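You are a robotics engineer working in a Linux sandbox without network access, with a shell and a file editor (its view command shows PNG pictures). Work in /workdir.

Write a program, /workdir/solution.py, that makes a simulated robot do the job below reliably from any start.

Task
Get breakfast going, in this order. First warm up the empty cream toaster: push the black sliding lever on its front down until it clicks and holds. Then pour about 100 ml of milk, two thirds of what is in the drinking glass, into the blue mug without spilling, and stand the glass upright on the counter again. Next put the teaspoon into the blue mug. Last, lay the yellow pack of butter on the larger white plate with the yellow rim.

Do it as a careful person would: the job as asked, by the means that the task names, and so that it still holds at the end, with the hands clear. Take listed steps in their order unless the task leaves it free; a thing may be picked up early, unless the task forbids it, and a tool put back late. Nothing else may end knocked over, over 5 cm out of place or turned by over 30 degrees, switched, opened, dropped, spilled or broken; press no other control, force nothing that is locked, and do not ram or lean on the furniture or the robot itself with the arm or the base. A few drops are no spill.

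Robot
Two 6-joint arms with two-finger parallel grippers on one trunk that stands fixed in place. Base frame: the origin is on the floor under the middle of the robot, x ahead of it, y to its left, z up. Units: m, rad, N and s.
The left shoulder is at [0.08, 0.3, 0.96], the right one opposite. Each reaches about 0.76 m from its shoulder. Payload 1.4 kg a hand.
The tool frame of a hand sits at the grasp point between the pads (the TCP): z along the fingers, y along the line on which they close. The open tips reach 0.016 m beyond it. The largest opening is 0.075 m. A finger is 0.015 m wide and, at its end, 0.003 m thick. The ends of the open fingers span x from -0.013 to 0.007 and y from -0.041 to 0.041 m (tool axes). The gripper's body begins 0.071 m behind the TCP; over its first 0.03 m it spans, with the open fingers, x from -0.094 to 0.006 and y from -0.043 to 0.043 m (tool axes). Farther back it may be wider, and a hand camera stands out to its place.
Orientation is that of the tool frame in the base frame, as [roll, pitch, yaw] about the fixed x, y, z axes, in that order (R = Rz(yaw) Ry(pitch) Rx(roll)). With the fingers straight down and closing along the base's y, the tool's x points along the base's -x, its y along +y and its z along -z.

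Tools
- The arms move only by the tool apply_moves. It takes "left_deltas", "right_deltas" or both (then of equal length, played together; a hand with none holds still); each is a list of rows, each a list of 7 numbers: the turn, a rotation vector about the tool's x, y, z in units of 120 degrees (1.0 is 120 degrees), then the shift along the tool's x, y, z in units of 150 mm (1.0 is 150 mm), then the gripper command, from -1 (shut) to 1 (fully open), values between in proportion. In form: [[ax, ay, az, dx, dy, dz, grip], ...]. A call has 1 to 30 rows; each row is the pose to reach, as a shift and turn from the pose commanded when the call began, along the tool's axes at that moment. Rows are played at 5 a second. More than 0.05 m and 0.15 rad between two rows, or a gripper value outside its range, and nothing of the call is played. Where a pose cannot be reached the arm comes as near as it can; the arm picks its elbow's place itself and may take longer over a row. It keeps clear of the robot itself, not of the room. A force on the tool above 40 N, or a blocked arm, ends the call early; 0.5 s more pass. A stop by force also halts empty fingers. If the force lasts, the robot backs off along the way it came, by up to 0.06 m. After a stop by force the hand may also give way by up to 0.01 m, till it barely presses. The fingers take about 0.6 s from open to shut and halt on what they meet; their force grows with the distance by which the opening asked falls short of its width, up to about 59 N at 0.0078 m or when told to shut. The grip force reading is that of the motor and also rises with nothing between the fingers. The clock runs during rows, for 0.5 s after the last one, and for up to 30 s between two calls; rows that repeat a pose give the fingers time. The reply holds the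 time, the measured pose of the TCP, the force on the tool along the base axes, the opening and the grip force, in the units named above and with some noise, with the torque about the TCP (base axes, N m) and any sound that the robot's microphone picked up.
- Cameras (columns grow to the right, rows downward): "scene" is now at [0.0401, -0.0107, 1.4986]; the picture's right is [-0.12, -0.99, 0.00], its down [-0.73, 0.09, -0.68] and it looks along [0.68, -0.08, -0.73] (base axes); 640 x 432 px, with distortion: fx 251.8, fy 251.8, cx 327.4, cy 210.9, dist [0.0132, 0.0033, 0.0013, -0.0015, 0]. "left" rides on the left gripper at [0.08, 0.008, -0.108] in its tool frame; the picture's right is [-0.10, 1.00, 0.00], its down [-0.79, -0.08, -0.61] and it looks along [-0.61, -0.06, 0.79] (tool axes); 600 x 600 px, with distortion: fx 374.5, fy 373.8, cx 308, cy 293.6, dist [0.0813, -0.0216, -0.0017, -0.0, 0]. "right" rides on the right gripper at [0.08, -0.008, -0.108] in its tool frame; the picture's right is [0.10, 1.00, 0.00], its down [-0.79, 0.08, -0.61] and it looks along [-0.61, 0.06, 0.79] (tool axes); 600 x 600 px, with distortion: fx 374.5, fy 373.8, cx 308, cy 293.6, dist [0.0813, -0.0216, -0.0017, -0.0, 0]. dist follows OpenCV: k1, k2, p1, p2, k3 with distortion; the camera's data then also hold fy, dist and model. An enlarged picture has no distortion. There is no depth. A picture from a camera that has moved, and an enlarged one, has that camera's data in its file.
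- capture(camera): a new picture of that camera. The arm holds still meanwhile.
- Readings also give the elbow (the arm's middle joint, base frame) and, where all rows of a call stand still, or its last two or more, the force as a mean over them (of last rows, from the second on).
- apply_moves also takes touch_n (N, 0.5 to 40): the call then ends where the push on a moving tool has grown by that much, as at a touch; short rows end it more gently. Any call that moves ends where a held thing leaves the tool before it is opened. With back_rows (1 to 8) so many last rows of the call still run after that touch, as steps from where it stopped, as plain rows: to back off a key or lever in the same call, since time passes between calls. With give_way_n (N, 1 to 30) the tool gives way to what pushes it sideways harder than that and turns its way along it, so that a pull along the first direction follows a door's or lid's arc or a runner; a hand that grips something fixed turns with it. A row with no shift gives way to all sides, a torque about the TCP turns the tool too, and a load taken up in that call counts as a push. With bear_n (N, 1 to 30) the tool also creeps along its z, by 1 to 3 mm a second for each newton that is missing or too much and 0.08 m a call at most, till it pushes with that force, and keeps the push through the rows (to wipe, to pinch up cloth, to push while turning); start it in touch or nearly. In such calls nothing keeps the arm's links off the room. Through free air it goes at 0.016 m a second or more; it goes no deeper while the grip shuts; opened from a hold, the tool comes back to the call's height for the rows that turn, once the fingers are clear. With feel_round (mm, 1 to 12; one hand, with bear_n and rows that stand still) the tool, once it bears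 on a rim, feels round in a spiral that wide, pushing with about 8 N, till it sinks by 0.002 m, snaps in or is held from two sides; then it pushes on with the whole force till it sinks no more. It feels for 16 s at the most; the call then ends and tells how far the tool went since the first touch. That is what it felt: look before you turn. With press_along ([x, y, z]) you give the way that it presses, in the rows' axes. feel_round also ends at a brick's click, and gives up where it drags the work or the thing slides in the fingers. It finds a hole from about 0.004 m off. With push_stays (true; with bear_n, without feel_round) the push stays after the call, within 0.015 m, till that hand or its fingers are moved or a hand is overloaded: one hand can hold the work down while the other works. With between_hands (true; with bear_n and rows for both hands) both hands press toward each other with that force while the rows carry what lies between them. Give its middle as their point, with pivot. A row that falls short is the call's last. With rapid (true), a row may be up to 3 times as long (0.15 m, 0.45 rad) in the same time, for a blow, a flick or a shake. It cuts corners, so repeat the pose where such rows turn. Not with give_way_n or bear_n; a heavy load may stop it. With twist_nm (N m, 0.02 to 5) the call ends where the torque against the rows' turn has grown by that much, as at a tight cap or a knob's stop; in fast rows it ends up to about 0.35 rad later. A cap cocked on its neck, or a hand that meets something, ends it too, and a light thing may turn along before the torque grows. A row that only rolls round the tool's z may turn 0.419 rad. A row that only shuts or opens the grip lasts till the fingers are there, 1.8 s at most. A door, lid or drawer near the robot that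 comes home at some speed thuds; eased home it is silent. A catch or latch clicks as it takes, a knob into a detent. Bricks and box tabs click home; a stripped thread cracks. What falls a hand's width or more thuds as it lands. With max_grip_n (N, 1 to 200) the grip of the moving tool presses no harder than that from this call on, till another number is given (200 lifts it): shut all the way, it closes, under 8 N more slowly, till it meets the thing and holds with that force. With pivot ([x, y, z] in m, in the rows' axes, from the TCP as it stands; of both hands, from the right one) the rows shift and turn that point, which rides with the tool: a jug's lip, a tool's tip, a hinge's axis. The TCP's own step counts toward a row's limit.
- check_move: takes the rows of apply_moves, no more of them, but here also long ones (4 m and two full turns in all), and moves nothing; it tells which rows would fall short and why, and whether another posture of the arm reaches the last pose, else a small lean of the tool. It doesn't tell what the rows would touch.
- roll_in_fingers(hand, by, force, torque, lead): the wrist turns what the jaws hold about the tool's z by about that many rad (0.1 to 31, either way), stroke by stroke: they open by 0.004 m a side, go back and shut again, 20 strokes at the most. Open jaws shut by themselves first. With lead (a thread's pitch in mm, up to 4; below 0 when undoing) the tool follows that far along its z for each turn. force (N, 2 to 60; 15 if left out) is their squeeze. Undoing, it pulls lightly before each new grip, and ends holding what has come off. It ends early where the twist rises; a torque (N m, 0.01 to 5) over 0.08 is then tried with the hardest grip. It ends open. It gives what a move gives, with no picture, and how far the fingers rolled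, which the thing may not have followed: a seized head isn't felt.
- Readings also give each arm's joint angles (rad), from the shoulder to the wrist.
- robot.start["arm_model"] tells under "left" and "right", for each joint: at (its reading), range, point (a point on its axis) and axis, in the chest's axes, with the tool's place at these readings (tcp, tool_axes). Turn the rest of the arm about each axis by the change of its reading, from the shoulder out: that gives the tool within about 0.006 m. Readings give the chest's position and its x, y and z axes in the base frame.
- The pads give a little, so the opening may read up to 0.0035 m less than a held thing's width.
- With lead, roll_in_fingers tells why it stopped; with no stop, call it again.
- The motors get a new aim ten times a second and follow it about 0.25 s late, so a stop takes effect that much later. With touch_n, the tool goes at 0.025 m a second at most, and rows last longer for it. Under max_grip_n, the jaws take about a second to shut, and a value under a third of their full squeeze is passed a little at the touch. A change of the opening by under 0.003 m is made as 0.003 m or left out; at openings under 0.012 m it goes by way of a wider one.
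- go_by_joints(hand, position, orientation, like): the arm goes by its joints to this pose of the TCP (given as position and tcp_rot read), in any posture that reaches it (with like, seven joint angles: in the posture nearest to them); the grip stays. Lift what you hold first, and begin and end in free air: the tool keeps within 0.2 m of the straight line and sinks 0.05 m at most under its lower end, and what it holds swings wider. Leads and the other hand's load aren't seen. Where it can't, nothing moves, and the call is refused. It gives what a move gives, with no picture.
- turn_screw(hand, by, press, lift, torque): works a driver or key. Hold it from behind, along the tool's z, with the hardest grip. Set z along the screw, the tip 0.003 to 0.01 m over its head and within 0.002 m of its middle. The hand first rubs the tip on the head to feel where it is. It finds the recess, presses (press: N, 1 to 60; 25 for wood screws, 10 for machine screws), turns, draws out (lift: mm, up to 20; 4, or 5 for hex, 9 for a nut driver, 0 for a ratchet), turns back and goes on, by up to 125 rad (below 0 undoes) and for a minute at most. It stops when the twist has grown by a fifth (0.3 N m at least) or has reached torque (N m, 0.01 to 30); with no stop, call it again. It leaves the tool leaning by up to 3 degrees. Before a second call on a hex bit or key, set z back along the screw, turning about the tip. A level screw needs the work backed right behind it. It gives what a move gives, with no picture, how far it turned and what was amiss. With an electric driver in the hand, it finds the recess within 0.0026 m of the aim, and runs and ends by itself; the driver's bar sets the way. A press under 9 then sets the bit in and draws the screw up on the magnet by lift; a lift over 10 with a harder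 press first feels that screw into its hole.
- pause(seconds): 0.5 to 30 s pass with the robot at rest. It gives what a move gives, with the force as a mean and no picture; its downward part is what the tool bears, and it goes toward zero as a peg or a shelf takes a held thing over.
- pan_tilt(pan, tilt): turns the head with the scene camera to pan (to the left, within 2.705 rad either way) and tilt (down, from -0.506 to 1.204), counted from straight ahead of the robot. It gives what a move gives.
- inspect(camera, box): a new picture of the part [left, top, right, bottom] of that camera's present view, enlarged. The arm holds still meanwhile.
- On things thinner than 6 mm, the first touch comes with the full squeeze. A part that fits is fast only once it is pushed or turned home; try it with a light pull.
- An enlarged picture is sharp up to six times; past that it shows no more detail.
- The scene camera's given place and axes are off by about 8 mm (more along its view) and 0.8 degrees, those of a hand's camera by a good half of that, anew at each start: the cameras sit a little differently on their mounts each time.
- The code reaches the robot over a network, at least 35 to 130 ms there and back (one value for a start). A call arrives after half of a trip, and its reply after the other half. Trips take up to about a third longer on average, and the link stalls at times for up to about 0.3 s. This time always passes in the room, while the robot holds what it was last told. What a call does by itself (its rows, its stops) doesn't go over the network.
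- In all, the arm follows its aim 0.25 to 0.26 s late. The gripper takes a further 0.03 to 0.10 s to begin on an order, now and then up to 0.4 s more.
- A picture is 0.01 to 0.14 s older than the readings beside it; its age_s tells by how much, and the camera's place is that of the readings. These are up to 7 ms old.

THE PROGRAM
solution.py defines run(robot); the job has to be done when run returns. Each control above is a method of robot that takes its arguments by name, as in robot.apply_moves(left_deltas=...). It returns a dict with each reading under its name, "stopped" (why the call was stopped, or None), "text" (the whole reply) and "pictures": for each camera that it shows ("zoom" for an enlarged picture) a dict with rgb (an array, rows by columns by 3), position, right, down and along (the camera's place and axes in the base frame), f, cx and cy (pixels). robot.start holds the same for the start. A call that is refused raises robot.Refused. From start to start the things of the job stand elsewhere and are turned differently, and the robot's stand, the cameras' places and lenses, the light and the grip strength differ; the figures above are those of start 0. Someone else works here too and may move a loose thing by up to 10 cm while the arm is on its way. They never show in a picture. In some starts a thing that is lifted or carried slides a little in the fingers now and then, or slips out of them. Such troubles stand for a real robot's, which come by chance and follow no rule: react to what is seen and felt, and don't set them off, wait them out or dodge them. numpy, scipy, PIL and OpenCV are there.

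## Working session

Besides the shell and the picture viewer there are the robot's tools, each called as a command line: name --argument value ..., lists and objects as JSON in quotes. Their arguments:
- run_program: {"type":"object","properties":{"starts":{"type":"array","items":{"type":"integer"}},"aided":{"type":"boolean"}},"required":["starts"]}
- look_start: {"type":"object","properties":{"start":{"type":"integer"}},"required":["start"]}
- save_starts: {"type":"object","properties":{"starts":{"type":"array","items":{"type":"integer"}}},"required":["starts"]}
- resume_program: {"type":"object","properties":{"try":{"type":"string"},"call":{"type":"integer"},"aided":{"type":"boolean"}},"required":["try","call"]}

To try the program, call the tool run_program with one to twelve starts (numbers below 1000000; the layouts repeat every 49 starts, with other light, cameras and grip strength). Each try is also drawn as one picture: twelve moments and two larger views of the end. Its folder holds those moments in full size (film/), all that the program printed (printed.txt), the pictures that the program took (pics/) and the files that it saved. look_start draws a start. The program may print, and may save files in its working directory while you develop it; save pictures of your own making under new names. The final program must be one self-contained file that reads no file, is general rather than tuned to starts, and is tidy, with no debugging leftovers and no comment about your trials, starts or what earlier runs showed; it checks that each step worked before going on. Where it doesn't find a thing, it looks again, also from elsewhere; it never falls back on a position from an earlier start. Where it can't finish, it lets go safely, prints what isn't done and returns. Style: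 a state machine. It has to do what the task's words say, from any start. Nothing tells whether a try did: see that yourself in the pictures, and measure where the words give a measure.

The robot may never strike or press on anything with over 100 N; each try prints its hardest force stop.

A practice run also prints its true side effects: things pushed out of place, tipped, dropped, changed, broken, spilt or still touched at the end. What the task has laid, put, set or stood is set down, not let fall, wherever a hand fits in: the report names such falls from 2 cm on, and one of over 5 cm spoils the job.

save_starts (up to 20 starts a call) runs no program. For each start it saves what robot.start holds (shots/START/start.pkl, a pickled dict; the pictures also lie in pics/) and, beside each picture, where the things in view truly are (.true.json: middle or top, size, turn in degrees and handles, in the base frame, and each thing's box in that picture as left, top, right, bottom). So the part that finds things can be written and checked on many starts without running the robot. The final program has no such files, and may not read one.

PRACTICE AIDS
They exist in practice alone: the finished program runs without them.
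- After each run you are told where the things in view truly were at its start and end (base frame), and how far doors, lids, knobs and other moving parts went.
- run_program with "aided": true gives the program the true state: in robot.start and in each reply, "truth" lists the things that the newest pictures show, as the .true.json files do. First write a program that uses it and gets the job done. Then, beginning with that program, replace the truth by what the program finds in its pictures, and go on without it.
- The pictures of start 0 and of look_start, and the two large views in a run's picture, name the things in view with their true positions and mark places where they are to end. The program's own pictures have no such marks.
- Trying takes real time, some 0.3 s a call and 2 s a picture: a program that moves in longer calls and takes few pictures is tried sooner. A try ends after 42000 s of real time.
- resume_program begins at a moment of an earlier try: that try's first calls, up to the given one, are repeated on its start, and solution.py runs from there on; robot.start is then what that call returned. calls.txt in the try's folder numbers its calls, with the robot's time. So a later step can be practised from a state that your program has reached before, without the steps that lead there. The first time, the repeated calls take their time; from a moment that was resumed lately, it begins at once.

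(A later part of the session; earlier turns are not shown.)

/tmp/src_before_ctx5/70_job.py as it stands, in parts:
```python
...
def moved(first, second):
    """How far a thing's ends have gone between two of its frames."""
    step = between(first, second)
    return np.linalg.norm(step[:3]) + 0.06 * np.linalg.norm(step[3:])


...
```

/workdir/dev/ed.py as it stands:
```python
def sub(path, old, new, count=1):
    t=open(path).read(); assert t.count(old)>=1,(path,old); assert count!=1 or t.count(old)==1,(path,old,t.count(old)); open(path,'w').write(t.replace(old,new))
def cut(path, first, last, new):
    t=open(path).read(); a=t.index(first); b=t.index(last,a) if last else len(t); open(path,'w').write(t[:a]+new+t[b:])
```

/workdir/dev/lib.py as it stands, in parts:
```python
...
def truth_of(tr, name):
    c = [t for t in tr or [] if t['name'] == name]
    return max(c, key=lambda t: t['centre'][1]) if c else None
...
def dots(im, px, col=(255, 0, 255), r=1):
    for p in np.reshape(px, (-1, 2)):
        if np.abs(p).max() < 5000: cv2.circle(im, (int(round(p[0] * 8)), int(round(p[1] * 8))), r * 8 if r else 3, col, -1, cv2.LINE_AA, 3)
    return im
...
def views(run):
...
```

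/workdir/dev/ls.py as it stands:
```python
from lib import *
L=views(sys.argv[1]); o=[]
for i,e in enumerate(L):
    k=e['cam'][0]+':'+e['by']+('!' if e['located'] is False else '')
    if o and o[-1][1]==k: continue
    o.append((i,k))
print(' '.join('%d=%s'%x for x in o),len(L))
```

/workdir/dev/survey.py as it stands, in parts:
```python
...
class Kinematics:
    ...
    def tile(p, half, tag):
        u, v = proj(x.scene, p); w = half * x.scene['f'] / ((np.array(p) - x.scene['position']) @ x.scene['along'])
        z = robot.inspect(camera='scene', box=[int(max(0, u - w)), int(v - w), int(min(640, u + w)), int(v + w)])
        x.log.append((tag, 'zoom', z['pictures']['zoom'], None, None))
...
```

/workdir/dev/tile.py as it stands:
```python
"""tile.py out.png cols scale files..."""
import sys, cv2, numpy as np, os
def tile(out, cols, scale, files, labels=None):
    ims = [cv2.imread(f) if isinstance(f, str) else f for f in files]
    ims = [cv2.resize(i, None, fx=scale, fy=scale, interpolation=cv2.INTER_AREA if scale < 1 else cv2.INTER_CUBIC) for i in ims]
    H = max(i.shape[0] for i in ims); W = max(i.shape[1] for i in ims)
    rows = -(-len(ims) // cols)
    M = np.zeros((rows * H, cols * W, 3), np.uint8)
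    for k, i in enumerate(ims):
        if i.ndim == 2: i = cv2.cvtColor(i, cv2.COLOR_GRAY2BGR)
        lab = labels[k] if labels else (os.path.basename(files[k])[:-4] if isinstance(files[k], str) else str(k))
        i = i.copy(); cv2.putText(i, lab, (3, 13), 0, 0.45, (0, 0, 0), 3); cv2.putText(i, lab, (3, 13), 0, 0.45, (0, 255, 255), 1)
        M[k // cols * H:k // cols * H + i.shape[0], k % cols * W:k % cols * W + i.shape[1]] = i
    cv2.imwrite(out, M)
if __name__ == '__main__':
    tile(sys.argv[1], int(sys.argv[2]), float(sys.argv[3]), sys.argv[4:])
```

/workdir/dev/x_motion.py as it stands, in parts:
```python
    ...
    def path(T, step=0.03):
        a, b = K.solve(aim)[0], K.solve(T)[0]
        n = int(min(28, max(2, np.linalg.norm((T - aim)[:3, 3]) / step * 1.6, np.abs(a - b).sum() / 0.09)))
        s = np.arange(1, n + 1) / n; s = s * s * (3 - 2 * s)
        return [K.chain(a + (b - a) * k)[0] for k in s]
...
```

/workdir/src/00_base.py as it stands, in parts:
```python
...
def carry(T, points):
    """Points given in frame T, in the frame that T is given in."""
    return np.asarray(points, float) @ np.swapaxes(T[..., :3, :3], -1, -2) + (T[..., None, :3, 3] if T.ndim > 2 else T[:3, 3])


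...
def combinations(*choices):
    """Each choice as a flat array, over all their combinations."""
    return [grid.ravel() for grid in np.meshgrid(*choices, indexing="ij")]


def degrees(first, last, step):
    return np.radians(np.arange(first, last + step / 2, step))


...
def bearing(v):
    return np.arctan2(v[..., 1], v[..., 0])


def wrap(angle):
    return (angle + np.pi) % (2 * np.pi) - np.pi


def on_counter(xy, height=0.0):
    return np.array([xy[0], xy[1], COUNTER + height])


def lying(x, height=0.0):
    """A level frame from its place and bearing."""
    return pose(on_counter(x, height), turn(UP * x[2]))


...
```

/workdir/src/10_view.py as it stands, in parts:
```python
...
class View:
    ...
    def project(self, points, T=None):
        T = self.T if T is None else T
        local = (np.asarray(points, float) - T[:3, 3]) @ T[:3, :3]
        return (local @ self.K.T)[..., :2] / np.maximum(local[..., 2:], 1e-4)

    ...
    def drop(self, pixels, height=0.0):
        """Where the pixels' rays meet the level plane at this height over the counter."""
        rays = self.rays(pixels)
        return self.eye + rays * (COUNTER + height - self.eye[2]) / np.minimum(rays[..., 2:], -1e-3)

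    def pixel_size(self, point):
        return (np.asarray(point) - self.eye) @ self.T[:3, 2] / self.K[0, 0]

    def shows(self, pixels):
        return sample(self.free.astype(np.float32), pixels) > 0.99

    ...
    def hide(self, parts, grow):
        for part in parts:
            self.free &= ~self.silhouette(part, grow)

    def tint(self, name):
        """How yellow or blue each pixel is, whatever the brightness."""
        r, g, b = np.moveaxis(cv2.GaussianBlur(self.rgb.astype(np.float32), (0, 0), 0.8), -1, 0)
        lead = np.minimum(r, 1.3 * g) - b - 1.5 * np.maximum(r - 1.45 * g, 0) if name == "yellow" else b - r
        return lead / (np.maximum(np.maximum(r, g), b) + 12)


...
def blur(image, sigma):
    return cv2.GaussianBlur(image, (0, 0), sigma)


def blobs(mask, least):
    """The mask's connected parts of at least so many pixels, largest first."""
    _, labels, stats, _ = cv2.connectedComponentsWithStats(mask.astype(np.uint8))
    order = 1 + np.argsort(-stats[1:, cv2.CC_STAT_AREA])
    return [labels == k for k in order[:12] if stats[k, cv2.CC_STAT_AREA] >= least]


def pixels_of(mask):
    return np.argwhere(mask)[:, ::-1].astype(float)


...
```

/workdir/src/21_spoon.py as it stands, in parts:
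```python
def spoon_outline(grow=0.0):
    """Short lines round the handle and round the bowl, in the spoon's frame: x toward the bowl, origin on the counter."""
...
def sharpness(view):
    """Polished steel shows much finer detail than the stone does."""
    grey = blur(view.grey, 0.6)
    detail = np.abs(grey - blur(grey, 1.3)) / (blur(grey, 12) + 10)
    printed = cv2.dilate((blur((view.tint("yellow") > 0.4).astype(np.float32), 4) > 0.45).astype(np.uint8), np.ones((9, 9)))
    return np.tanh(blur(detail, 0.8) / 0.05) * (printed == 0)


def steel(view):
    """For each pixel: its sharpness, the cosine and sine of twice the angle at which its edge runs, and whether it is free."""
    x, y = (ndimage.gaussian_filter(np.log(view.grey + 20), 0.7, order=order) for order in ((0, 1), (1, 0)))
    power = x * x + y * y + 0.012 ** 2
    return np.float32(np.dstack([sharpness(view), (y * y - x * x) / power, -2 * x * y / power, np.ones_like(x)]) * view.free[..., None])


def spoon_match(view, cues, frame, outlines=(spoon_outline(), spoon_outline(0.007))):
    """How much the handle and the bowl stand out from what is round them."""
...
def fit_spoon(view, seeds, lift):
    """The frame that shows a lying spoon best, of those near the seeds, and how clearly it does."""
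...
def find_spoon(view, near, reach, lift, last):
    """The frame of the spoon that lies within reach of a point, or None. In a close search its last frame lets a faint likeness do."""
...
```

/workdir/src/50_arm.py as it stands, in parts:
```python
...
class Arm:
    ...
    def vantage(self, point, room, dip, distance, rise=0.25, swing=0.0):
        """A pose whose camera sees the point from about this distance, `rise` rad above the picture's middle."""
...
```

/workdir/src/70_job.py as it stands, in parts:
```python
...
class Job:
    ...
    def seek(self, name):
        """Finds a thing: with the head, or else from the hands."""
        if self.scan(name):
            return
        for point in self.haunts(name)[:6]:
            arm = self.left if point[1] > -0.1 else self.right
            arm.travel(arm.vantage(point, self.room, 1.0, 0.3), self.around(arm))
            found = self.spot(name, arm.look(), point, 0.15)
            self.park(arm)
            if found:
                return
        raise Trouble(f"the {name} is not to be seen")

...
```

run_program --starts '[24,19]' --aided true

```text
start 24: the program ran to its end; ended at 581 s after 322 calls; force stops 0; side effects: none; picture: runs/014_start24/film.png
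truly, at the start (base frame, m): toaster lever middle [0.811, 0.248, 1.016], slid to -0.0 (shut 0.0, open 0.076); drinking glass middle [0.543, -0.25, 0.945], turned 103.0 degrees; enamel mug middle [0.662, -0.239, 0.93], turned 178.0 degrees; teaspoon middle [0.553, 0.242, 0.897], turned 72.0 degrees; butter pack middle [0.644, 0.349, 0.91], turned -92.0 degrees; plate middle [0.63, 0.03, 0.899], turned 0.0 degrees; toaster browning dial middle [0.705, 0.207, 0.928], turned to 100.0 degrees (shut 0.0, open 250.0); enamel mug middle [0.593, -0.574, 0.93], turned 160.0 degrees; tea drawer middle [0.731, -0.385, 0.724], slid to 0.0 (shut 0.0, open 0.359); cutlery drawer middle [0.731, 0.158, 0.724], slid to 0.0 (shut 0.0, open 0.359); kettle switch middle [0.757, -0.113, 0.928], turned to 0.0 degrees (shut 0.0, open 14.0); coffee jug middle [0.792, -0.447, 0.996], turned 176.0 degrees
truly, at the end (base frame, m): toaster lever middle [0.811, 0.248, 1.016], slid to -0.0 (shut 0.0, open 0.076); drinking glass middle [0.541, -0.249, 0.945], turned 103.0 degrees; enamel mug middle [0.662, -0.239, 0.93], turned 179.0 degrees; butter pack middle [0.668, 0.335, 0.91], turned -107.0 degrees; plate middle [0.63, 0.03, 0.899], turned 0.0 degrees; enamel mug middle [0.593, -0.574, 0.93], turned 160.0 degrees
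truly, parts that move: toaster lever slides from 0 (shut) to 76 (open) mm: -0 at the start, -0 to 75.8 on the way, -0 at the end; toaster browning dial turns from 0 (shut) to 250 (open) degrees: 100 at the start, 100 to 100 on the way, 100 at the end; tea drawer slides from 0 (shut) to 359 (open) mm: 0 at the start, 0 to 0 on the way, 0 at the end; cutlery drawer slides from 0 (shut) to 359 (open) mm: 0 at the start, 0 to 0 on the way, 0 at the end; kettle switch turns from 0 (shut) to 14 (open) degrees: 0 at the start, 0 to 0 on the way, 0 at the end; toaster cancel button slides from 0 (shut) to 2 (open) mm: -0 at the start, -0 to -0 on the way, -0 at the end; kettle lid turns from 0 (shut) to 82 (open) degrees: -0 at the start, -0 to -0 on the way, -0 at the end; coffee machine switch turns from -7 (shut) to 7 (open) degrees: -7 at the start, -7 to -7 on the way, -7 at the end
glass 68.4 pour_milk: the right arm has no free way
glass 68.4 pour_milk: the right arm has no free way
glass 68.4 pour_milk: the right arm has no free way
glass 68.4 pour_milk: the right arm has no free way
glass 68.4 pour_milk: the right arm has no free way
glass 68.4 left 57/53 dark 10 spoon 4.8 pass 2.8 dark 71 butter 68.0 take_butter: the butter slipped out of the fingers
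butter 68.4 take_butter: the butter slipped out of the fingers
butter 68.4 take_butter: the butter slipped out of the fingers
take_butter: the fingers missed the butter
butter 68.4 take_butter: the butter slipped out of the fingers
turn_butter: there is no way to take the butter
Not done: lay the butter on the plate
lost 4/83

start 19: the program ran to its end; ended at 916 s after 525 calls; force stops 0; side effects: none; picture: runs/014_start19/film.png
truly, at the start (base frame, m): toaster lever middle [0.811, 0.198, 1.016], slid to -0.0 (shut 0.0, open 0.076); drinking glass middle [0.639, -0.21, 0.945], turned 101.0 degrees; enamel mug middle [0.611, -0.418, 0.93], turned -83.0 degrees; breakfast counter top [0.82, -1.25, 0.89], turned -90.0 degrees; teaspoon middle [0.588, 0.215, 0.897], turned -6.0 degrees; butter pack middle [0.628, 0.332, 0.91], turned 158.0 degrees; plate middle [0.63, -0.02, 0.899], turned 0.0 degrees; toaster browning dial middle [0.705, 0.157, 0.928], turned to 100.0 degrees (shut 0.0, open 250.0); kettle switch middle [0.757, -0.163, 0.928], turned to 0.0 degrees (shut 0.0, open 14.0); enamel mug middle [0.593, -0.624, 0.93], turned 160.0 degrees; tea drawer middle [0.731, -0.435, 0.724], slid to 0.0 (shut 0.0, open 0.359); cutlery drawer middle [0.731, 0.108, 0.724], slid to 0.0 (shut 0.0, open 0.359)
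truly, at the end (base frame, m): toaster lever middle [0.811, 0.198, 1.016], slid to -0.0 (shut 0.0, open 0.076); drinking glass middle [0.639, -0.209, 0.945], turned 103.0 degrees; enamel mug middle [0.611, -0.419, 0.93], turned -83.0 degrees; breakfast counter top [0.82, -1.25, 0.89], turned -90.0 degrees; teaspoon middle [0.588, 0.215, 0.897], turned -6.0 degrees; butter pack middle [0.646, 0.269, 0.91], turned 157.0 degrees; plate middle [0.63, -0.02, 0.899], turned 0.0 degrees; enamel mug middle [0.593, -0.624, 0.93], turned 160.0 degrees
truly, parts that move: toaster lever slides from 0 (shut) to 76 (open) mm: -0 at the start, -0 to 76 on the way, -0 at the end; toaster browning dial turns from 0 (shut) to 250 (open) degrees: 100 at the start, 100 to 100 on the way, 100 at the end; kettle switch turns from 0 (shut) to 14 (open) degrees: 0 at the start, 0 to 0 on the way, 0 at the end; tea drawer slides from 0 (shut) to 359 (open) mm: 0 at the start, 0 to 0 on the way, 0 at the end; cutlery drawer slides from 0 (shut) to 359 (open) mm: 0 at the start, 0 to 0 on the way, 0 at the end; toaster cancel button slides from 0 (shut) to 2 (open) mm: -0 at the start, -0 to -0 on the way, -0 at the end; kettle lid turns from 0 (shut) to 82 (open) degrees: -0 at the start, -0 to -0 on the way, -0 at the end; coffee machine switch turns from -7 (shut) to 7 (open) degrees: -7 at the start, -7 to -7 on the way, -7 at the end
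glass 68.9 slid 13 left 78/53 slid 9 left 51/53 dark 41 next_step: the spoon is not to be seen
dark 41 next_step: the spoon is not to be seen
dark 41 next_step: the spoon is not to be seen
dark 46 next_step: the spoon is not to be seen
dark 31 next_step: the spoon is not to be seen
dark 31 next_step: the spoon is not to be seen
dark 30 next_step: the spoon is not to be seen
dark 31 next_step: the spoon is not to be seen
dark 30 next_step: the spoon is not to be seen
dark 30 next_step: the spoon is not to be seen
dark 30 next_step: the spoon is not to be seen
dark 29 next_step: the spoon is not to be seen
Not done: put the teaspoon into the mug
Not done: lay the butter on the plate
lost 1/91
```

```bash
cd /workdir; python3 dev/ls.py 19; python3 dev/ls.py 24; cat src/21_spoon.py; cat dev/see.py
```

```text
0=z:survey 4=z:scan 5=z:toaster_is_on 6=l:ready 7=l:press_lever 8=l:press_lever! 9=z:toaster_is_on 10=z:glance 12=r:ready 13=r:approach 16=r:hold 17=r:weigh_glass 20=r:pour_milk 21=r:weigh_glass 23=r:pour_milk 24=r:weigh_glass 26=r:set_down 28=z:glance 30=z:spoon_is_in 31=z:glance 34=z:scan 48=l:seek 54=z:glance 55=z:spoon_is_in 56=z:glance 59=z:scan 73=l:seek 79=z:glance 80=z:spoon_is_in 81=z:glance 84=z:scan 98=l:seek 104=z:glance 105=z:spoon_is_in 106=z:glance 109=z:scan 123=l:seek 129=z:glance 130=z:spoon_is_in 131=z:glance 134=z:scan 148=l:seek 154=z:glance 155=z:spoon_is_in 156=z:glance 159=z:scan 173=l:seek 179=z:glance 180=z:spoon_is_in 181=z:glance 184=z:scan 198=l:seek 204=z:glance 205=z:spoon_is_in 206=z:glance 209=z:scan 223=l:seek 229=z:glance 230=z:spoon_is_in 231=z:glance 234=z:scan 248=l:seek 254=z:glance 255=z:spoon_is_in 256=z:glance 259=z:scan 273=l:seek 279=z:glance 280=z:spoon_is_in 281=z:glance 284=z:scan 298=l:seek 304=z:glance 305=z:spoon_is_in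 306=z:glance 309=z:scan 323=l:seek 329
0=z:survey 4=z:scan 5=z:toaster_is_on 6=l:ready 7=l:press_lever 8=l:press_lever! 9=z:toaster_is_on 10=z:glance 12=r:ready 13=r:approach 16=r:hold 17=r:weigh_glass 19=r:set_down 21=z:glance 23=r:approach 26=r:hold 27=r:weigh_glass 29=r:set_down 31=z:glance 33=r:approach 36=r:hold 37=r:weigh_glass 39=r:set_down 41=z:glance 43=r:approach 46=r:hold 47=r:weigh_glass 49=r:set_down 51=z:glance 53=r:approach 56=r:hold 57=r:weigh_glass 59=r:set_down 61=z:glance 63=r:approach 66=r:hold 67=r:weigh_glass 69=r:weigh_glass! 70=r:pour_milk! 71=r:weigh_glass! 72=r:weigh_glass 73=r:set_down 75=z:glance 77=z:spoon_is_in 78=z:glance 81=z:scan 82=l:approach 85=l:hold 86=l:pass_spoon 87=r:pass_spoon 89=z:glance 90=r:put_spoon 91=z:glance 92=z:spoon_is_in 93=z:glance 95=l:approach 98=l:hold 99=z:glance 101=l:approach 104=l:hold 105=z:glance 107=l:approach 110=l:hold 111=z:glance 113=l:approach 116=z:glance 118=l:approach 121=l:hold 122=z:glance 126


def spoon_outline(grow=0.0):
    """Short lines round the handle and round the bowl, in the spoon's frame: x toward the bowl, origin on the counter."""
    along = np.linspace(SPOON_HANDLE[0, 0], SPOON_HANDLE[-1, 0] - grow, 31)
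    height, half = (np.interp(along, SPOON_HANDLE[:, 0], SPOON_HANDLE[:, k]) for k in (1, 2))
    left, right = (np.column_stack([along, side * (half + grow), height]) for side in (1, -1))
    bowl = circle(1, 0, 44)[np.arange(-20, 21)] * [SPOON_BOWL[3] + grow, SPOON_BOWL[2] + grow, 0] + [SPOON_BOWL[0], 0, SPOON_BOWL[1]]
    handle = np.concatenate([left[::-1], np.linspace(left[0], right[0], 5)[1:-1] - (grow, 0, 0), right])
    return [np.stack([line[:-1], line[1:]], 1) for line in (handle, bowl)]


def sharpness(view):
    """Polished steel shows much finer detail than the stone does."""
    grey = blur(view.grey, 0.6)
    detail = np.abs(grey - blur(grey, 1.3)) / (blur(grey, 12) + 10)
    printed = cv2.dilate((blur((view.tint("yellow") > 0.4).astype(np.float32), 4) > 0.45).astype(np.uint8), np.ones((9, 9)))
    return np.tanh(blur(detail, 0.8) / 0.05) * (printed == 0)


def steel(view):
    """For each pixel: its sharpness, the cosine and sine of twice the angle at which its edge runs, and whether it is free."""
    x, y = (ndimage.gaussian_filter(np.log(view.grey + 20), 0.7, order=order) for order in ((0, 1), (1, 0)))
    power = x * x + y * y + 0.012 ** 2
    return np.float32(np.dstack([sharpness(view), (y * y - x * x) / power, -2 * x * y / power, np.ones_like(x)]) * view.free[..., None])


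def spoon_match(view, cues, frame, outlines=(spoon_outline(), spoon_outline(0.007))):
    """How much the handle and the bowl stand out from what is round them."""
    def level(lines, share):
        ends = view.project(carry(frame, lines))
        sharp, cosine, sine, free = sample(cues, ends.mean(1)).T
        twice = 2 * bearing(ends[:, 1] - ends[:, 0])
        return (sharp + share * (cosine * np.cos(twice) + sine * np.sin(twice))).sum() / max(free.sum(), 0.6 * len(lines)) / 2

    return np.array([level(on, 1.0) - level(off, 0.5) for on, off in zip(*outlines)])


def fit_spoon(view, seeds, lift):
    """The frame that shows a lying spoon best, of those near the seeds, and how clearly it does."""
    sizes = (max(0.0015 / view.pixel_size(on_counter(seeds[0])), 1.5), 0.8)
    cues, found = [blur(steel(view), size) for size in sizes], []
    for x in seeds:
        for image, step in zip(cues, (0.003, 0.001)):
            x = simplex(lambda x: -np.sort(spoon_match(view, image, lying(x, lift))) @ (0.7, 0.3), x, (step, step, 15 * step)).x
        found.append((lying(x, lift), spoon_match(view, cues[-1], lying(x, lift)).min()))
    return max(found, key=lambda fit: fit[1])


def find_spoon(view, near, reach, lift, last):
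    """The frame of the spoon that lies within reach of a point, or None. In a close search its last frame lets a faint likeness do."""
    grid, rim = Grid(np.array(near[:2]) - reach - 0.1, np.array(near[:2]) + reach + 0.1, 0.002), 50
    layer = grid.draw(view, blur(sharpness(view) * np.float32(view.free), 0.002 / view.pixel_size(near)), lift + 0.008)[0]
    size, (handle, bowl) = np.array(grid.shape) - 2 * rim, spoon_outline(-0.003)
    parts = np.array_split(handle[1:30:2, 0] * (1, 0, 1), 3) + np.array_split(bowl[::2, 0], 4)
    around, seeds = np.concatenate(spoon_outline(0.011))[::3, 0], []
    for yaw in degrees(0, 355, 5):
        def mean_at(points):
            seen = view.drop(view.project(carry(lying([*near[:2], yaw], lift), points)), lift + 0.008) - near
            return np.mean([layer[i:i + size[0], j:j + size[1]] for i, j in np.int32(np.round(seen[:, :2] / grid.cell).clip(-rim, rim)) + rim], 0)

        values = np.array([mean_at(part) for part in parts])
        score = values.mean(0) + values.min(0) - 2 * mean_at(around)
        seeds.append((score.max(), *grid.place(np.array(np.unravel_index(score.argmax(), score.shape)) + rim)[:2], yaw))
    frame, likeness = fit_spoon(view, [seed[1:] for seed in sorted(seeds, reverse=True)[:8]], lift)
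    return frame if likeness > (0.22 if reach < 0.05 and moved(last, frame) < 0.012 else 0.4) else None
"""see.py run|start cols scale [indices]: montage of a recorded run's views -> /tmp/a.png (hand views turned upright)"""
from lib import *
L=views(sys.argv[1]); idx=eval(sys.argv[4]) if len(sys.argv)>4 else range(len(L))
idx=[i for i in idx if -len(L)<=i<len(L)]
ims=[bgr(L[i]['view']) if L[i]['cam']=='zoom' else bgr(L[i]['view'])[:470][::-1,::-1].copy() for i in idx]
tile('/tmp/a.png',int(sys.argv[2]),float(sys.argv[3]),ims,['%d c%d %s %s'%(i,L[i]['n'],L[i]['by'],{True:'',False:'LOST',None:''}[L[i]['located']]) for i in idx]); print(len(L),'views')
```

```bash
cd /workdir && python3 dev/see.py 19 3 0.8 "[4,32,33,48,49,50]"
```

```text
329 views
```

View /tmp/a.png

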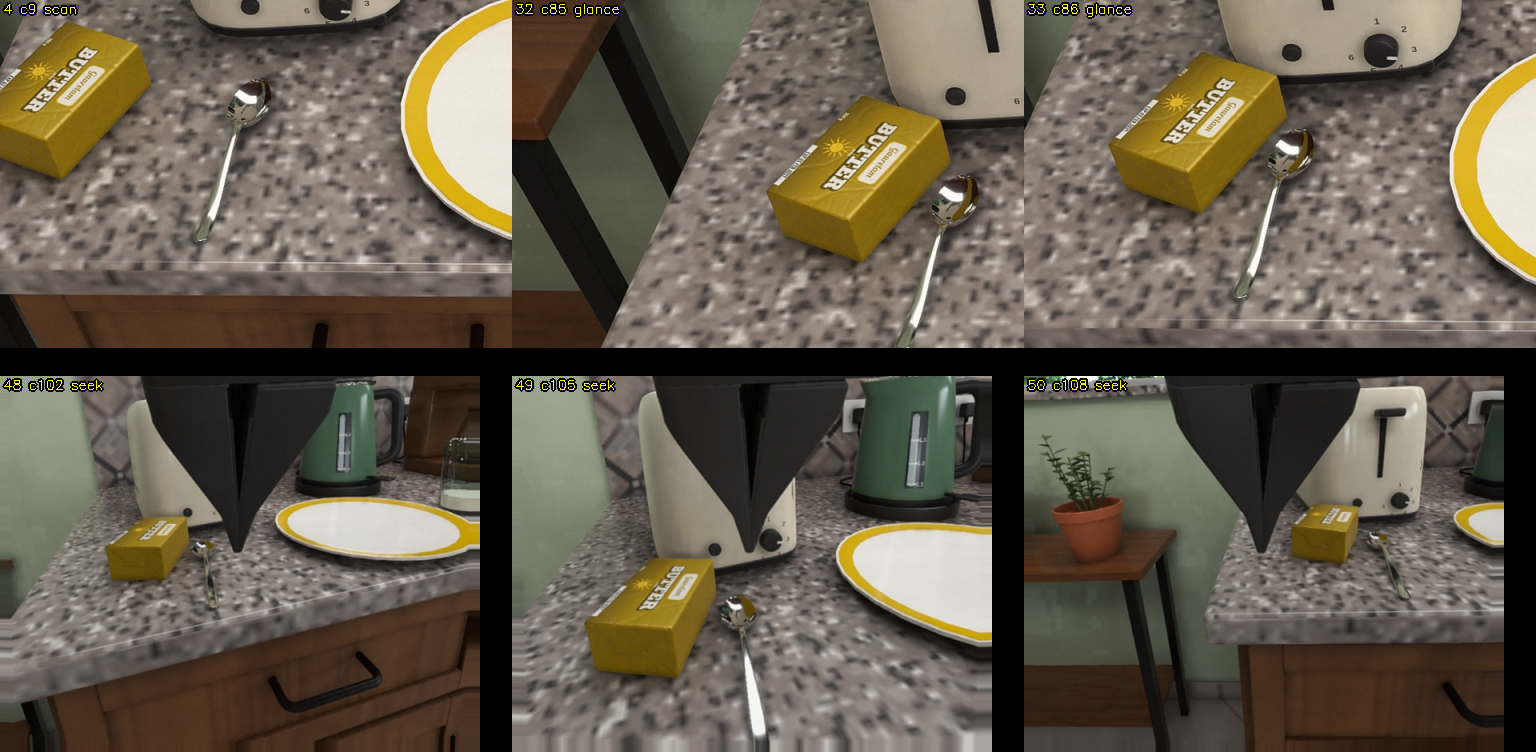

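```bash
cd /workdir && cat > /tmp/t58.py <<'EOF'
import sys; sys.path.insert(0,'/workdir/dev')
from lib import *
L=views('19'); near=on_counter((0.588,0.22)); ims=[]
for i in (4,33,34,48,49,50):
    v=L[i]['view']; f,l=fit_spoon(v,[(0.588,0.221,np.radians(-6))],0.0)
    print(i,f[:3,3],np.degrees(bearing(f[:3,0])),spoon_match(v,blur(steel(v),0.8),f), find_spoon(v,near,0.12,0.0,f) is not None)
    im=cv2.cvtColor(np.uint8(255*sharpness(v)),cv2.COLOR_GRAY2BGR)
    for o in spoon_outline(): dots(im,v.project(carry(f,o[:,0])),r=0)
    ims.append(im[:470])
tile('/tmp/a.png',3,0.8,ims,['']*6)
EOF
python3 /tmp/t58.py; grep -l "spoon_match\|find_spoon" /tmp/t*.py dev/*.py
```

```text
4 [0.5865 0.2202 0.89  ] -5.750333576574163 [0.6329 0.4591] True
33 [0.5877 0.2196 0.89  ] -6.4793135090047995 [0.6222 0.3059] False
34 [0.5855 0.2201 0.89  ] -5.988540357812318 [0.6338 0.3189] False
48 [0.5832 0.2205 0.89  ] -6.248600046900614 [0.427  0.2377] False
49 [0.5849 0.2206 0.89  ] -5.647981289933085 [0.769  0.2788] False
50 [0.5939 0.2182 0.89  ] -7.494461658179876 [0.3639 0.1333] False
/tmp/t11.py
/tmp/t12.py
/tmp/t13.py
/tmp/t27.py
/tmp/t3.py
/tmp/t58.py
/tmp/t8.py
dev/t27.py
```

View /tmp/a.png

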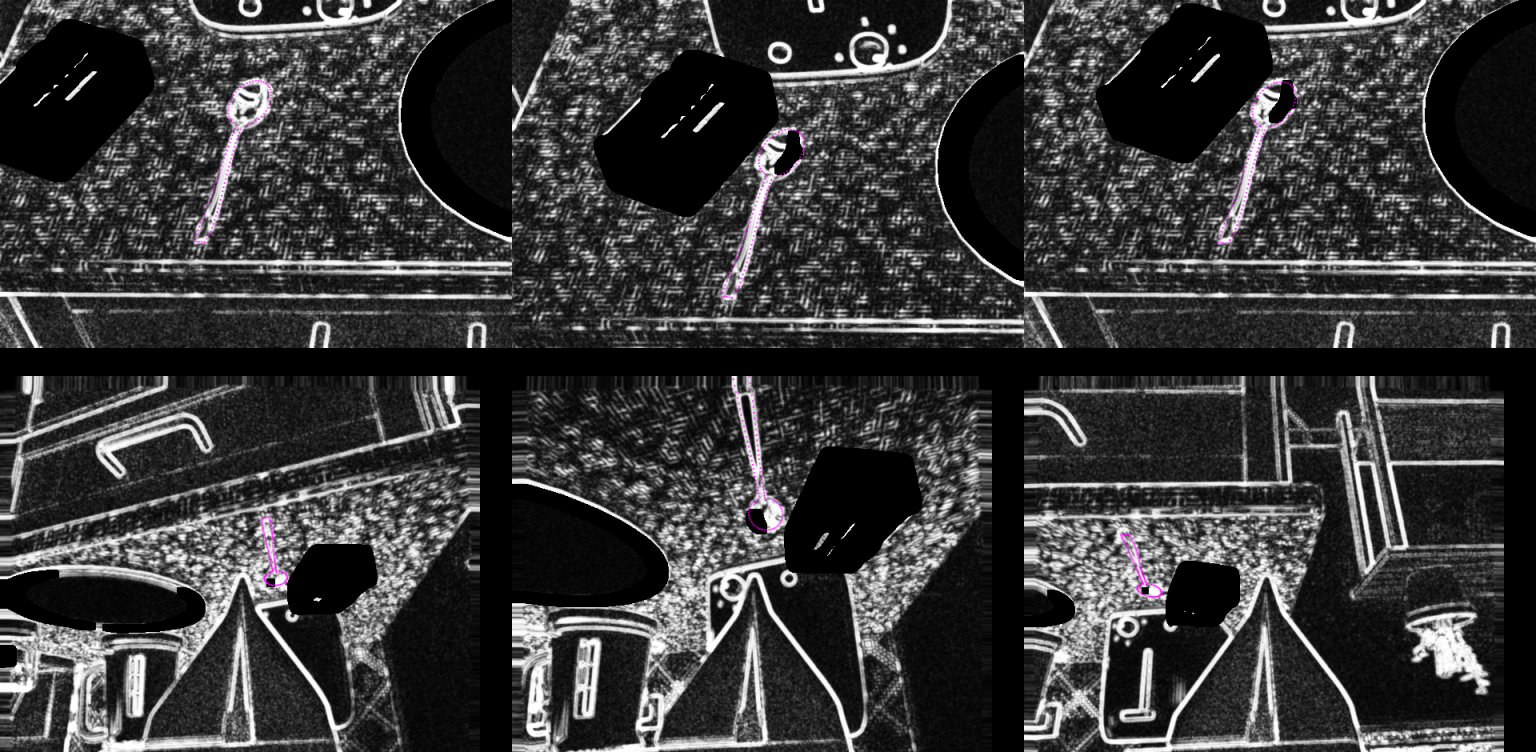

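```bash
cd /workdir && cat /tmp/t27.py; echo ------; cat /tmp/t13.py; ls -la /tmp/prep.pkl
```

```text
import sys; sys.path.insert(0,'/workdir/dev')
from lib import *
NECK=np.array([0,0,0.01])
def pinched(frame):
    R=turn(np.cross(frame[:3,0],unit(frame[:3,0]*(1,0,1))))@frame[:3,:3]
    return pose(carry(frame,NECK)*(1,0,1),R)@pose(-NECK)
def slid(frame,x): return pose((x[0],0,x[1]),turn([0,x[2],0]))@frame
def fit(views,frame_at,seeds,steps,prior):
    cues=[[blur(steel(v),size) for size in (max(0.0015/v.pixel_size(frame_at(seeds[0])[:3,3]),1.5),0.8)] for v in views]
    found=[]
    for x in seeds:
        for k,step in enumerate((3,1)):
            r=simplex(lambda x: prior(x)-sum(spoon_match(v,c[k],frame_at(x)).sum() for v,c in zip(views,cues))/2,x,step*np.array(steps)); x=r.x
        found.append((-r.fun,x,[spoon_match(v,c[1],frame_at(x)).round(2) for v,c in zip(views,cues)]))
    return max(found,key=lambda f:f[0])
ims=[];names=[]
for s in '0 1 2 4 5 6 10 51'.split():
    L=views(s); p=[i for i,e in enumerate(L) if e['by']=='pass_spoon'][0]; h=p-2
    t=truth_of(L[h-2]['truth'],'teaspoon'); F=find_spoon(L[h-2]['view'],on_counter(t['centre']),0.03)[0]
    f0=inverse(L[h]['pose'])@F; f=pinched(f0)
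    print(s,'neck',1000*carry(f0,NECK).round(4),'th %.0f skew %.1f'%(np.degrees(np.arctan2(f[0,0],f[2,0])),np.degrees(f0[1,0])))
    z=L[p+1]['view']; z.free[:]=True
    T=L[p]['pose']; corners=np.column_stack(combinations(*[[-1,1]]*3))
    z.hide([carry(T,q) for q in [finger_points(0.005,-1),finger_points(0.005,1),RAIL,corners*(0.03,0.03,0.05)+(-0.044,0,-0.15)]],4)
    for name,vs,T in (('lift',[L[h+1]['view']],L[h+1]['pose']),('pass',[L[p]['view']],L[p]['pose']),('both',[L[p]['view'],z],L[p]['pose'])):
        t0=time.time()
        seeds=[(0,0,0)]+[(0.008*np.cos(a),0.008*np.sin(a),0) for a in degrees(0,270,90)]+[(0,0,0.2),(0,0,-0.2)]
        sc,x,m=fit(vs,lambda x:T@slid(f,x),seeds,(0.001,0.001,0.02),lambda x:0.03*np.sum(np.square(np.array(x)/(0.01,0.01,0.2))))
        print('   ',name,'%.2f'%sc,'%.1f %.1f %.1f°'%(1000*x[0],1000*x[1],np.degrees(x[2])),*m,'%.1fs'%(time.time()-t0))
    for v in vs:
        im=bgr(v)
        for G,col in ((f,(0,255,255)),(slid(f,x),(255,0,255))): dots(im,v.project(carry(T@G,np.concatenate(spoon_outline())[::2,0])),col,1)
        c=np.int32(v.project((T@f)[:3,3])).clip(150,np.array(im.shape[1::-1])-150); im=im[c[1]-150:c[1]+150,c[0]-150:c[0]+150]
        ims.append(im.copy()); names.append(s)
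tile('/tmp/a.png',6,0.9,ims,names)
------
import sys; sys.path.insert(0,'/workdir/dev')
from lib import *
D=prepared(); R=[]
for s,d in D.items():
    for w in d['views']:
        v=w['view']
        if w['tag']=='teaspoon' or w['tag']=='drinking glass' or w['tag'].startswith('butter') or w['tag'].startswith('mug'):
            t=truth_of(w['truth'],'teaspoon')
            if t is not None:
                c=on_counter(np.array(t['centre'])[:2]+d['offset'][:2])
                v.hide([carry(lying([*c[:2],np.radians(t['yaw'])]),np.column_stack(combinations([-.075,.075],[-.02,.02],[0,.015])))],3)
            f,sc=find_spoon(v,v.drop([300,230]),0.12)
            im=bgr(v); dots(im,v.project(carry(f,np.concatenate(spoon_outline())[::2,0])),r=1); R.append((sc,im[:435],'%s %s %.2f'%(s,w['tag'],sc)))
R.sort(key=lambda r:-r[0]); R=R[:12]
tile('/tmp/a.png',4,0.6,[r[1] for r in R],[r[2] for r in R])
-rw-r--r-- 1 agent agent 191957690 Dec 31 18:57 /tmp/prep.pkl
```

```bash
cd /workdir && python3 - <<'EOF'
import sys; sys.path.insert(0,'dev')
from ed import *
p='src/21_spoon.py'
sub(p,'''    printed = cv2.dilate((blur((view.tint("yellow") > 0.4).astype(np.float32), 4) > 0.45).astype(np.uint8), np.ones((9, 9)))
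    return np.tanh(blur(detail, 0.8) / 0.05) * (printed == 0)
''','''    printed = np.zeros(grey.shape, np.uint8)
    for part in blobs(blur(np.float32(view.tint("yellow") > 0.4), 4) > 0.45, 100):
        printed |= part & (part.sum() * view.pixel_size(view.drop(pixels_of(part).mean(0))) ** 2 > 0.0008)
    return np.tanh(blur(detail, 0.8) / 0.05) * (cv2.dilate(printed, np.ones((9, 9))) == 0)
''')
EOF
cat > /tmp/t59.py <<'EOF'
import sys; sys.path.insert(0,'/workdir/dev')
from lib import *
import lib
got=[]
_fit=lib.fit_spoon
def spy(view,seeds,lift):
    f,l=_fit(view,seeds,lift); got.append((f,spoon_match(view,blur(steel(view),0.8),f))); return f,l
lib.fit_spoon=spy
for run in sys.argv[1:]:
    L=views(run); t=truth_of(L[4]['truth'],'teaspoon'); c=on_counter(t['centre']); pos=[];neg=[]; held=False
    for i,e in enumerate(L[:60]):
        v=e['view']
        if e['by']=='hold' and e['cam']=='left': break
        if i<4 or e['by'] not in('scan','glance','approach','seek'): continue
        t=truth_of(e['truth'],'teaspoon') or t; c=on_counter(t['centre'])
        ends=v.project(carry(lying([*c[:2],np.radians(t['yaw'])]),[[-.07,0,0],[.07,0,0]])); vis=v.shows(ends).all()
        if vis:
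            lib.find_spoon(v,c+(0.02,0.02,0),0.12,0.0,None); f,m=got[-1]
            pos.append('%d%s %.2f/%.2f%s'%(i,e['cam'][0],*m,'' if np.linalg.norm(f[:3,3]-c)<0.025 and abs(wrap(bearing(f[:3,0])-np.radians(t['yaw'])))<0.15 else '!!'))
        if e['cam']=='zoom' or vis:
            v.hide([carry(lying([*c[:2],np.radians(t['yaw'])]),np.column_stack(combinations([-.085,.085],[-.03,.03],[0,.015])))],3)
            lib.find_spoon(v,v.drop([300,230]),0.12,0.0,None); neg.append(np.sort(got[-1][1]))
    neg=np.array(neg); print(run,*pos,'| neg',len(neg),neg[np.argsort(-neg[:,0])[:3]].round(2).tolist(),flush=True)
EOF
(python3 /tmp/t59.py 014_start19 012_start1 012_start2 012_start4 012_start5 > /tmp/o1.txt 2>&1 & python3 /tmp/t59.py 014_start24 012_start6 012_start7 012_start10 012_start51 011_start0 > /tmp/o2.txt 2>&1; wait); cat /tmp/o1.txt /tmp/o2.txt
```

```text
014_start19 4z 0.63/0.46 33z 0.65/0.45 34z 0.64/0.45 48l 0.43/0.28 50l 0.29/0.24 58z 0.65/0.46 59z 0.64/0.45 | neg 29 [[0.36, 0.37], [0.34, 0.47], [0.33, 0.49]]
012_start1 39z 0.64/0.50 40l 0.74/0.46 41l 0.73/0.42 42l 0.76/0.43 | neg 12 [[0.32, 0.33], [0.31, 0.34], [0.29, 0.3]]
012_start2 56z 0.55/0.51 | neg 7 [[0.3, 0.31], [0.28, 0.29], [0.25, 0.29]]
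012_start4 33z 0.53/0.55 34l 0.39/0.50 35l 0.43/0.41 36l 0.55/0.49 | neg 10 [[0.32, 0.39], [0.3, 0.35], [0.29, 0.3]]
012_start5 39z 0.59/0.55 40l 0.59/0.61 41l 0.61/0.63 42l 0.59/0.61 | neg 12 [[0.28, 0.3], [0.25, 0.26], [0.25, 0.27]]
014_start24 4z 0.64/0.53 | neg 11 [[0.32, 0.49], [0.3, 0.41], [0.23, 0.23]]
012_start6 31z 0.51/0.52 32l 0.45/0.50 33l 0.53/0.47 34l 0.59/0.47 | neg 10 [[0.34, 0.44], [0.29, 0.44], [0.28, 0.28]]
012_start7 31z 0.64/0.50 32l 0.61/0.33 33l 0.66/0.32 34l 0.74/0.33 | neg 10 [[0.31, 0.39], [0.28, 0.45], [0.27, 0.27]]
012_start10 39z 0.63/0.53 40l 0.43/0.45 42l 0.47/0.48 | neg 11 [[0.35, 0.35], [0.34, 0.36], [0.34, 0.6]]
012_start51 47z 0.53/0.48 48l 0.60/0.54 49l 0.49/0.48 | neg 9 [[0.35, 0.37], [0.33, 0.35], [0.31, 0.48]]
011_start0 31z 0.50/0.53 32l 0.66/0.48 33l 0.65/0.53 34l 0.71/0.53 | neg 10 [[0.32, 0.44], [0.29, 0.3], [0.29, 0.37]]
```

```bash
cd /workdir && python3 - <<'EOF'
import sys; sys.path.insert(0,'dev')
from ed import *
sub('src/21_spoon.py',"In a close search its last frame lets a faint likeness do.","At its last frame a faint likeness will do.")
sub('src/21_spoon.py',"0.22 if reach < 0.05 and moved(last, frame) < 0.012 else 0.4","0.22 if last is not None and moved(last, frame) < 0.012 else 0.4")
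sub('src/70_job.py',"arm.vantage(point, self.room, 1.0, 0.3)","arm.vantage(point, self.room, 1.35, 0.25)")
EOF
python3 dev/see.py 24 4 0.7 "[94,95,96,97,98,100,104,110,115,121,123,125]"
```

```text
126 views
```

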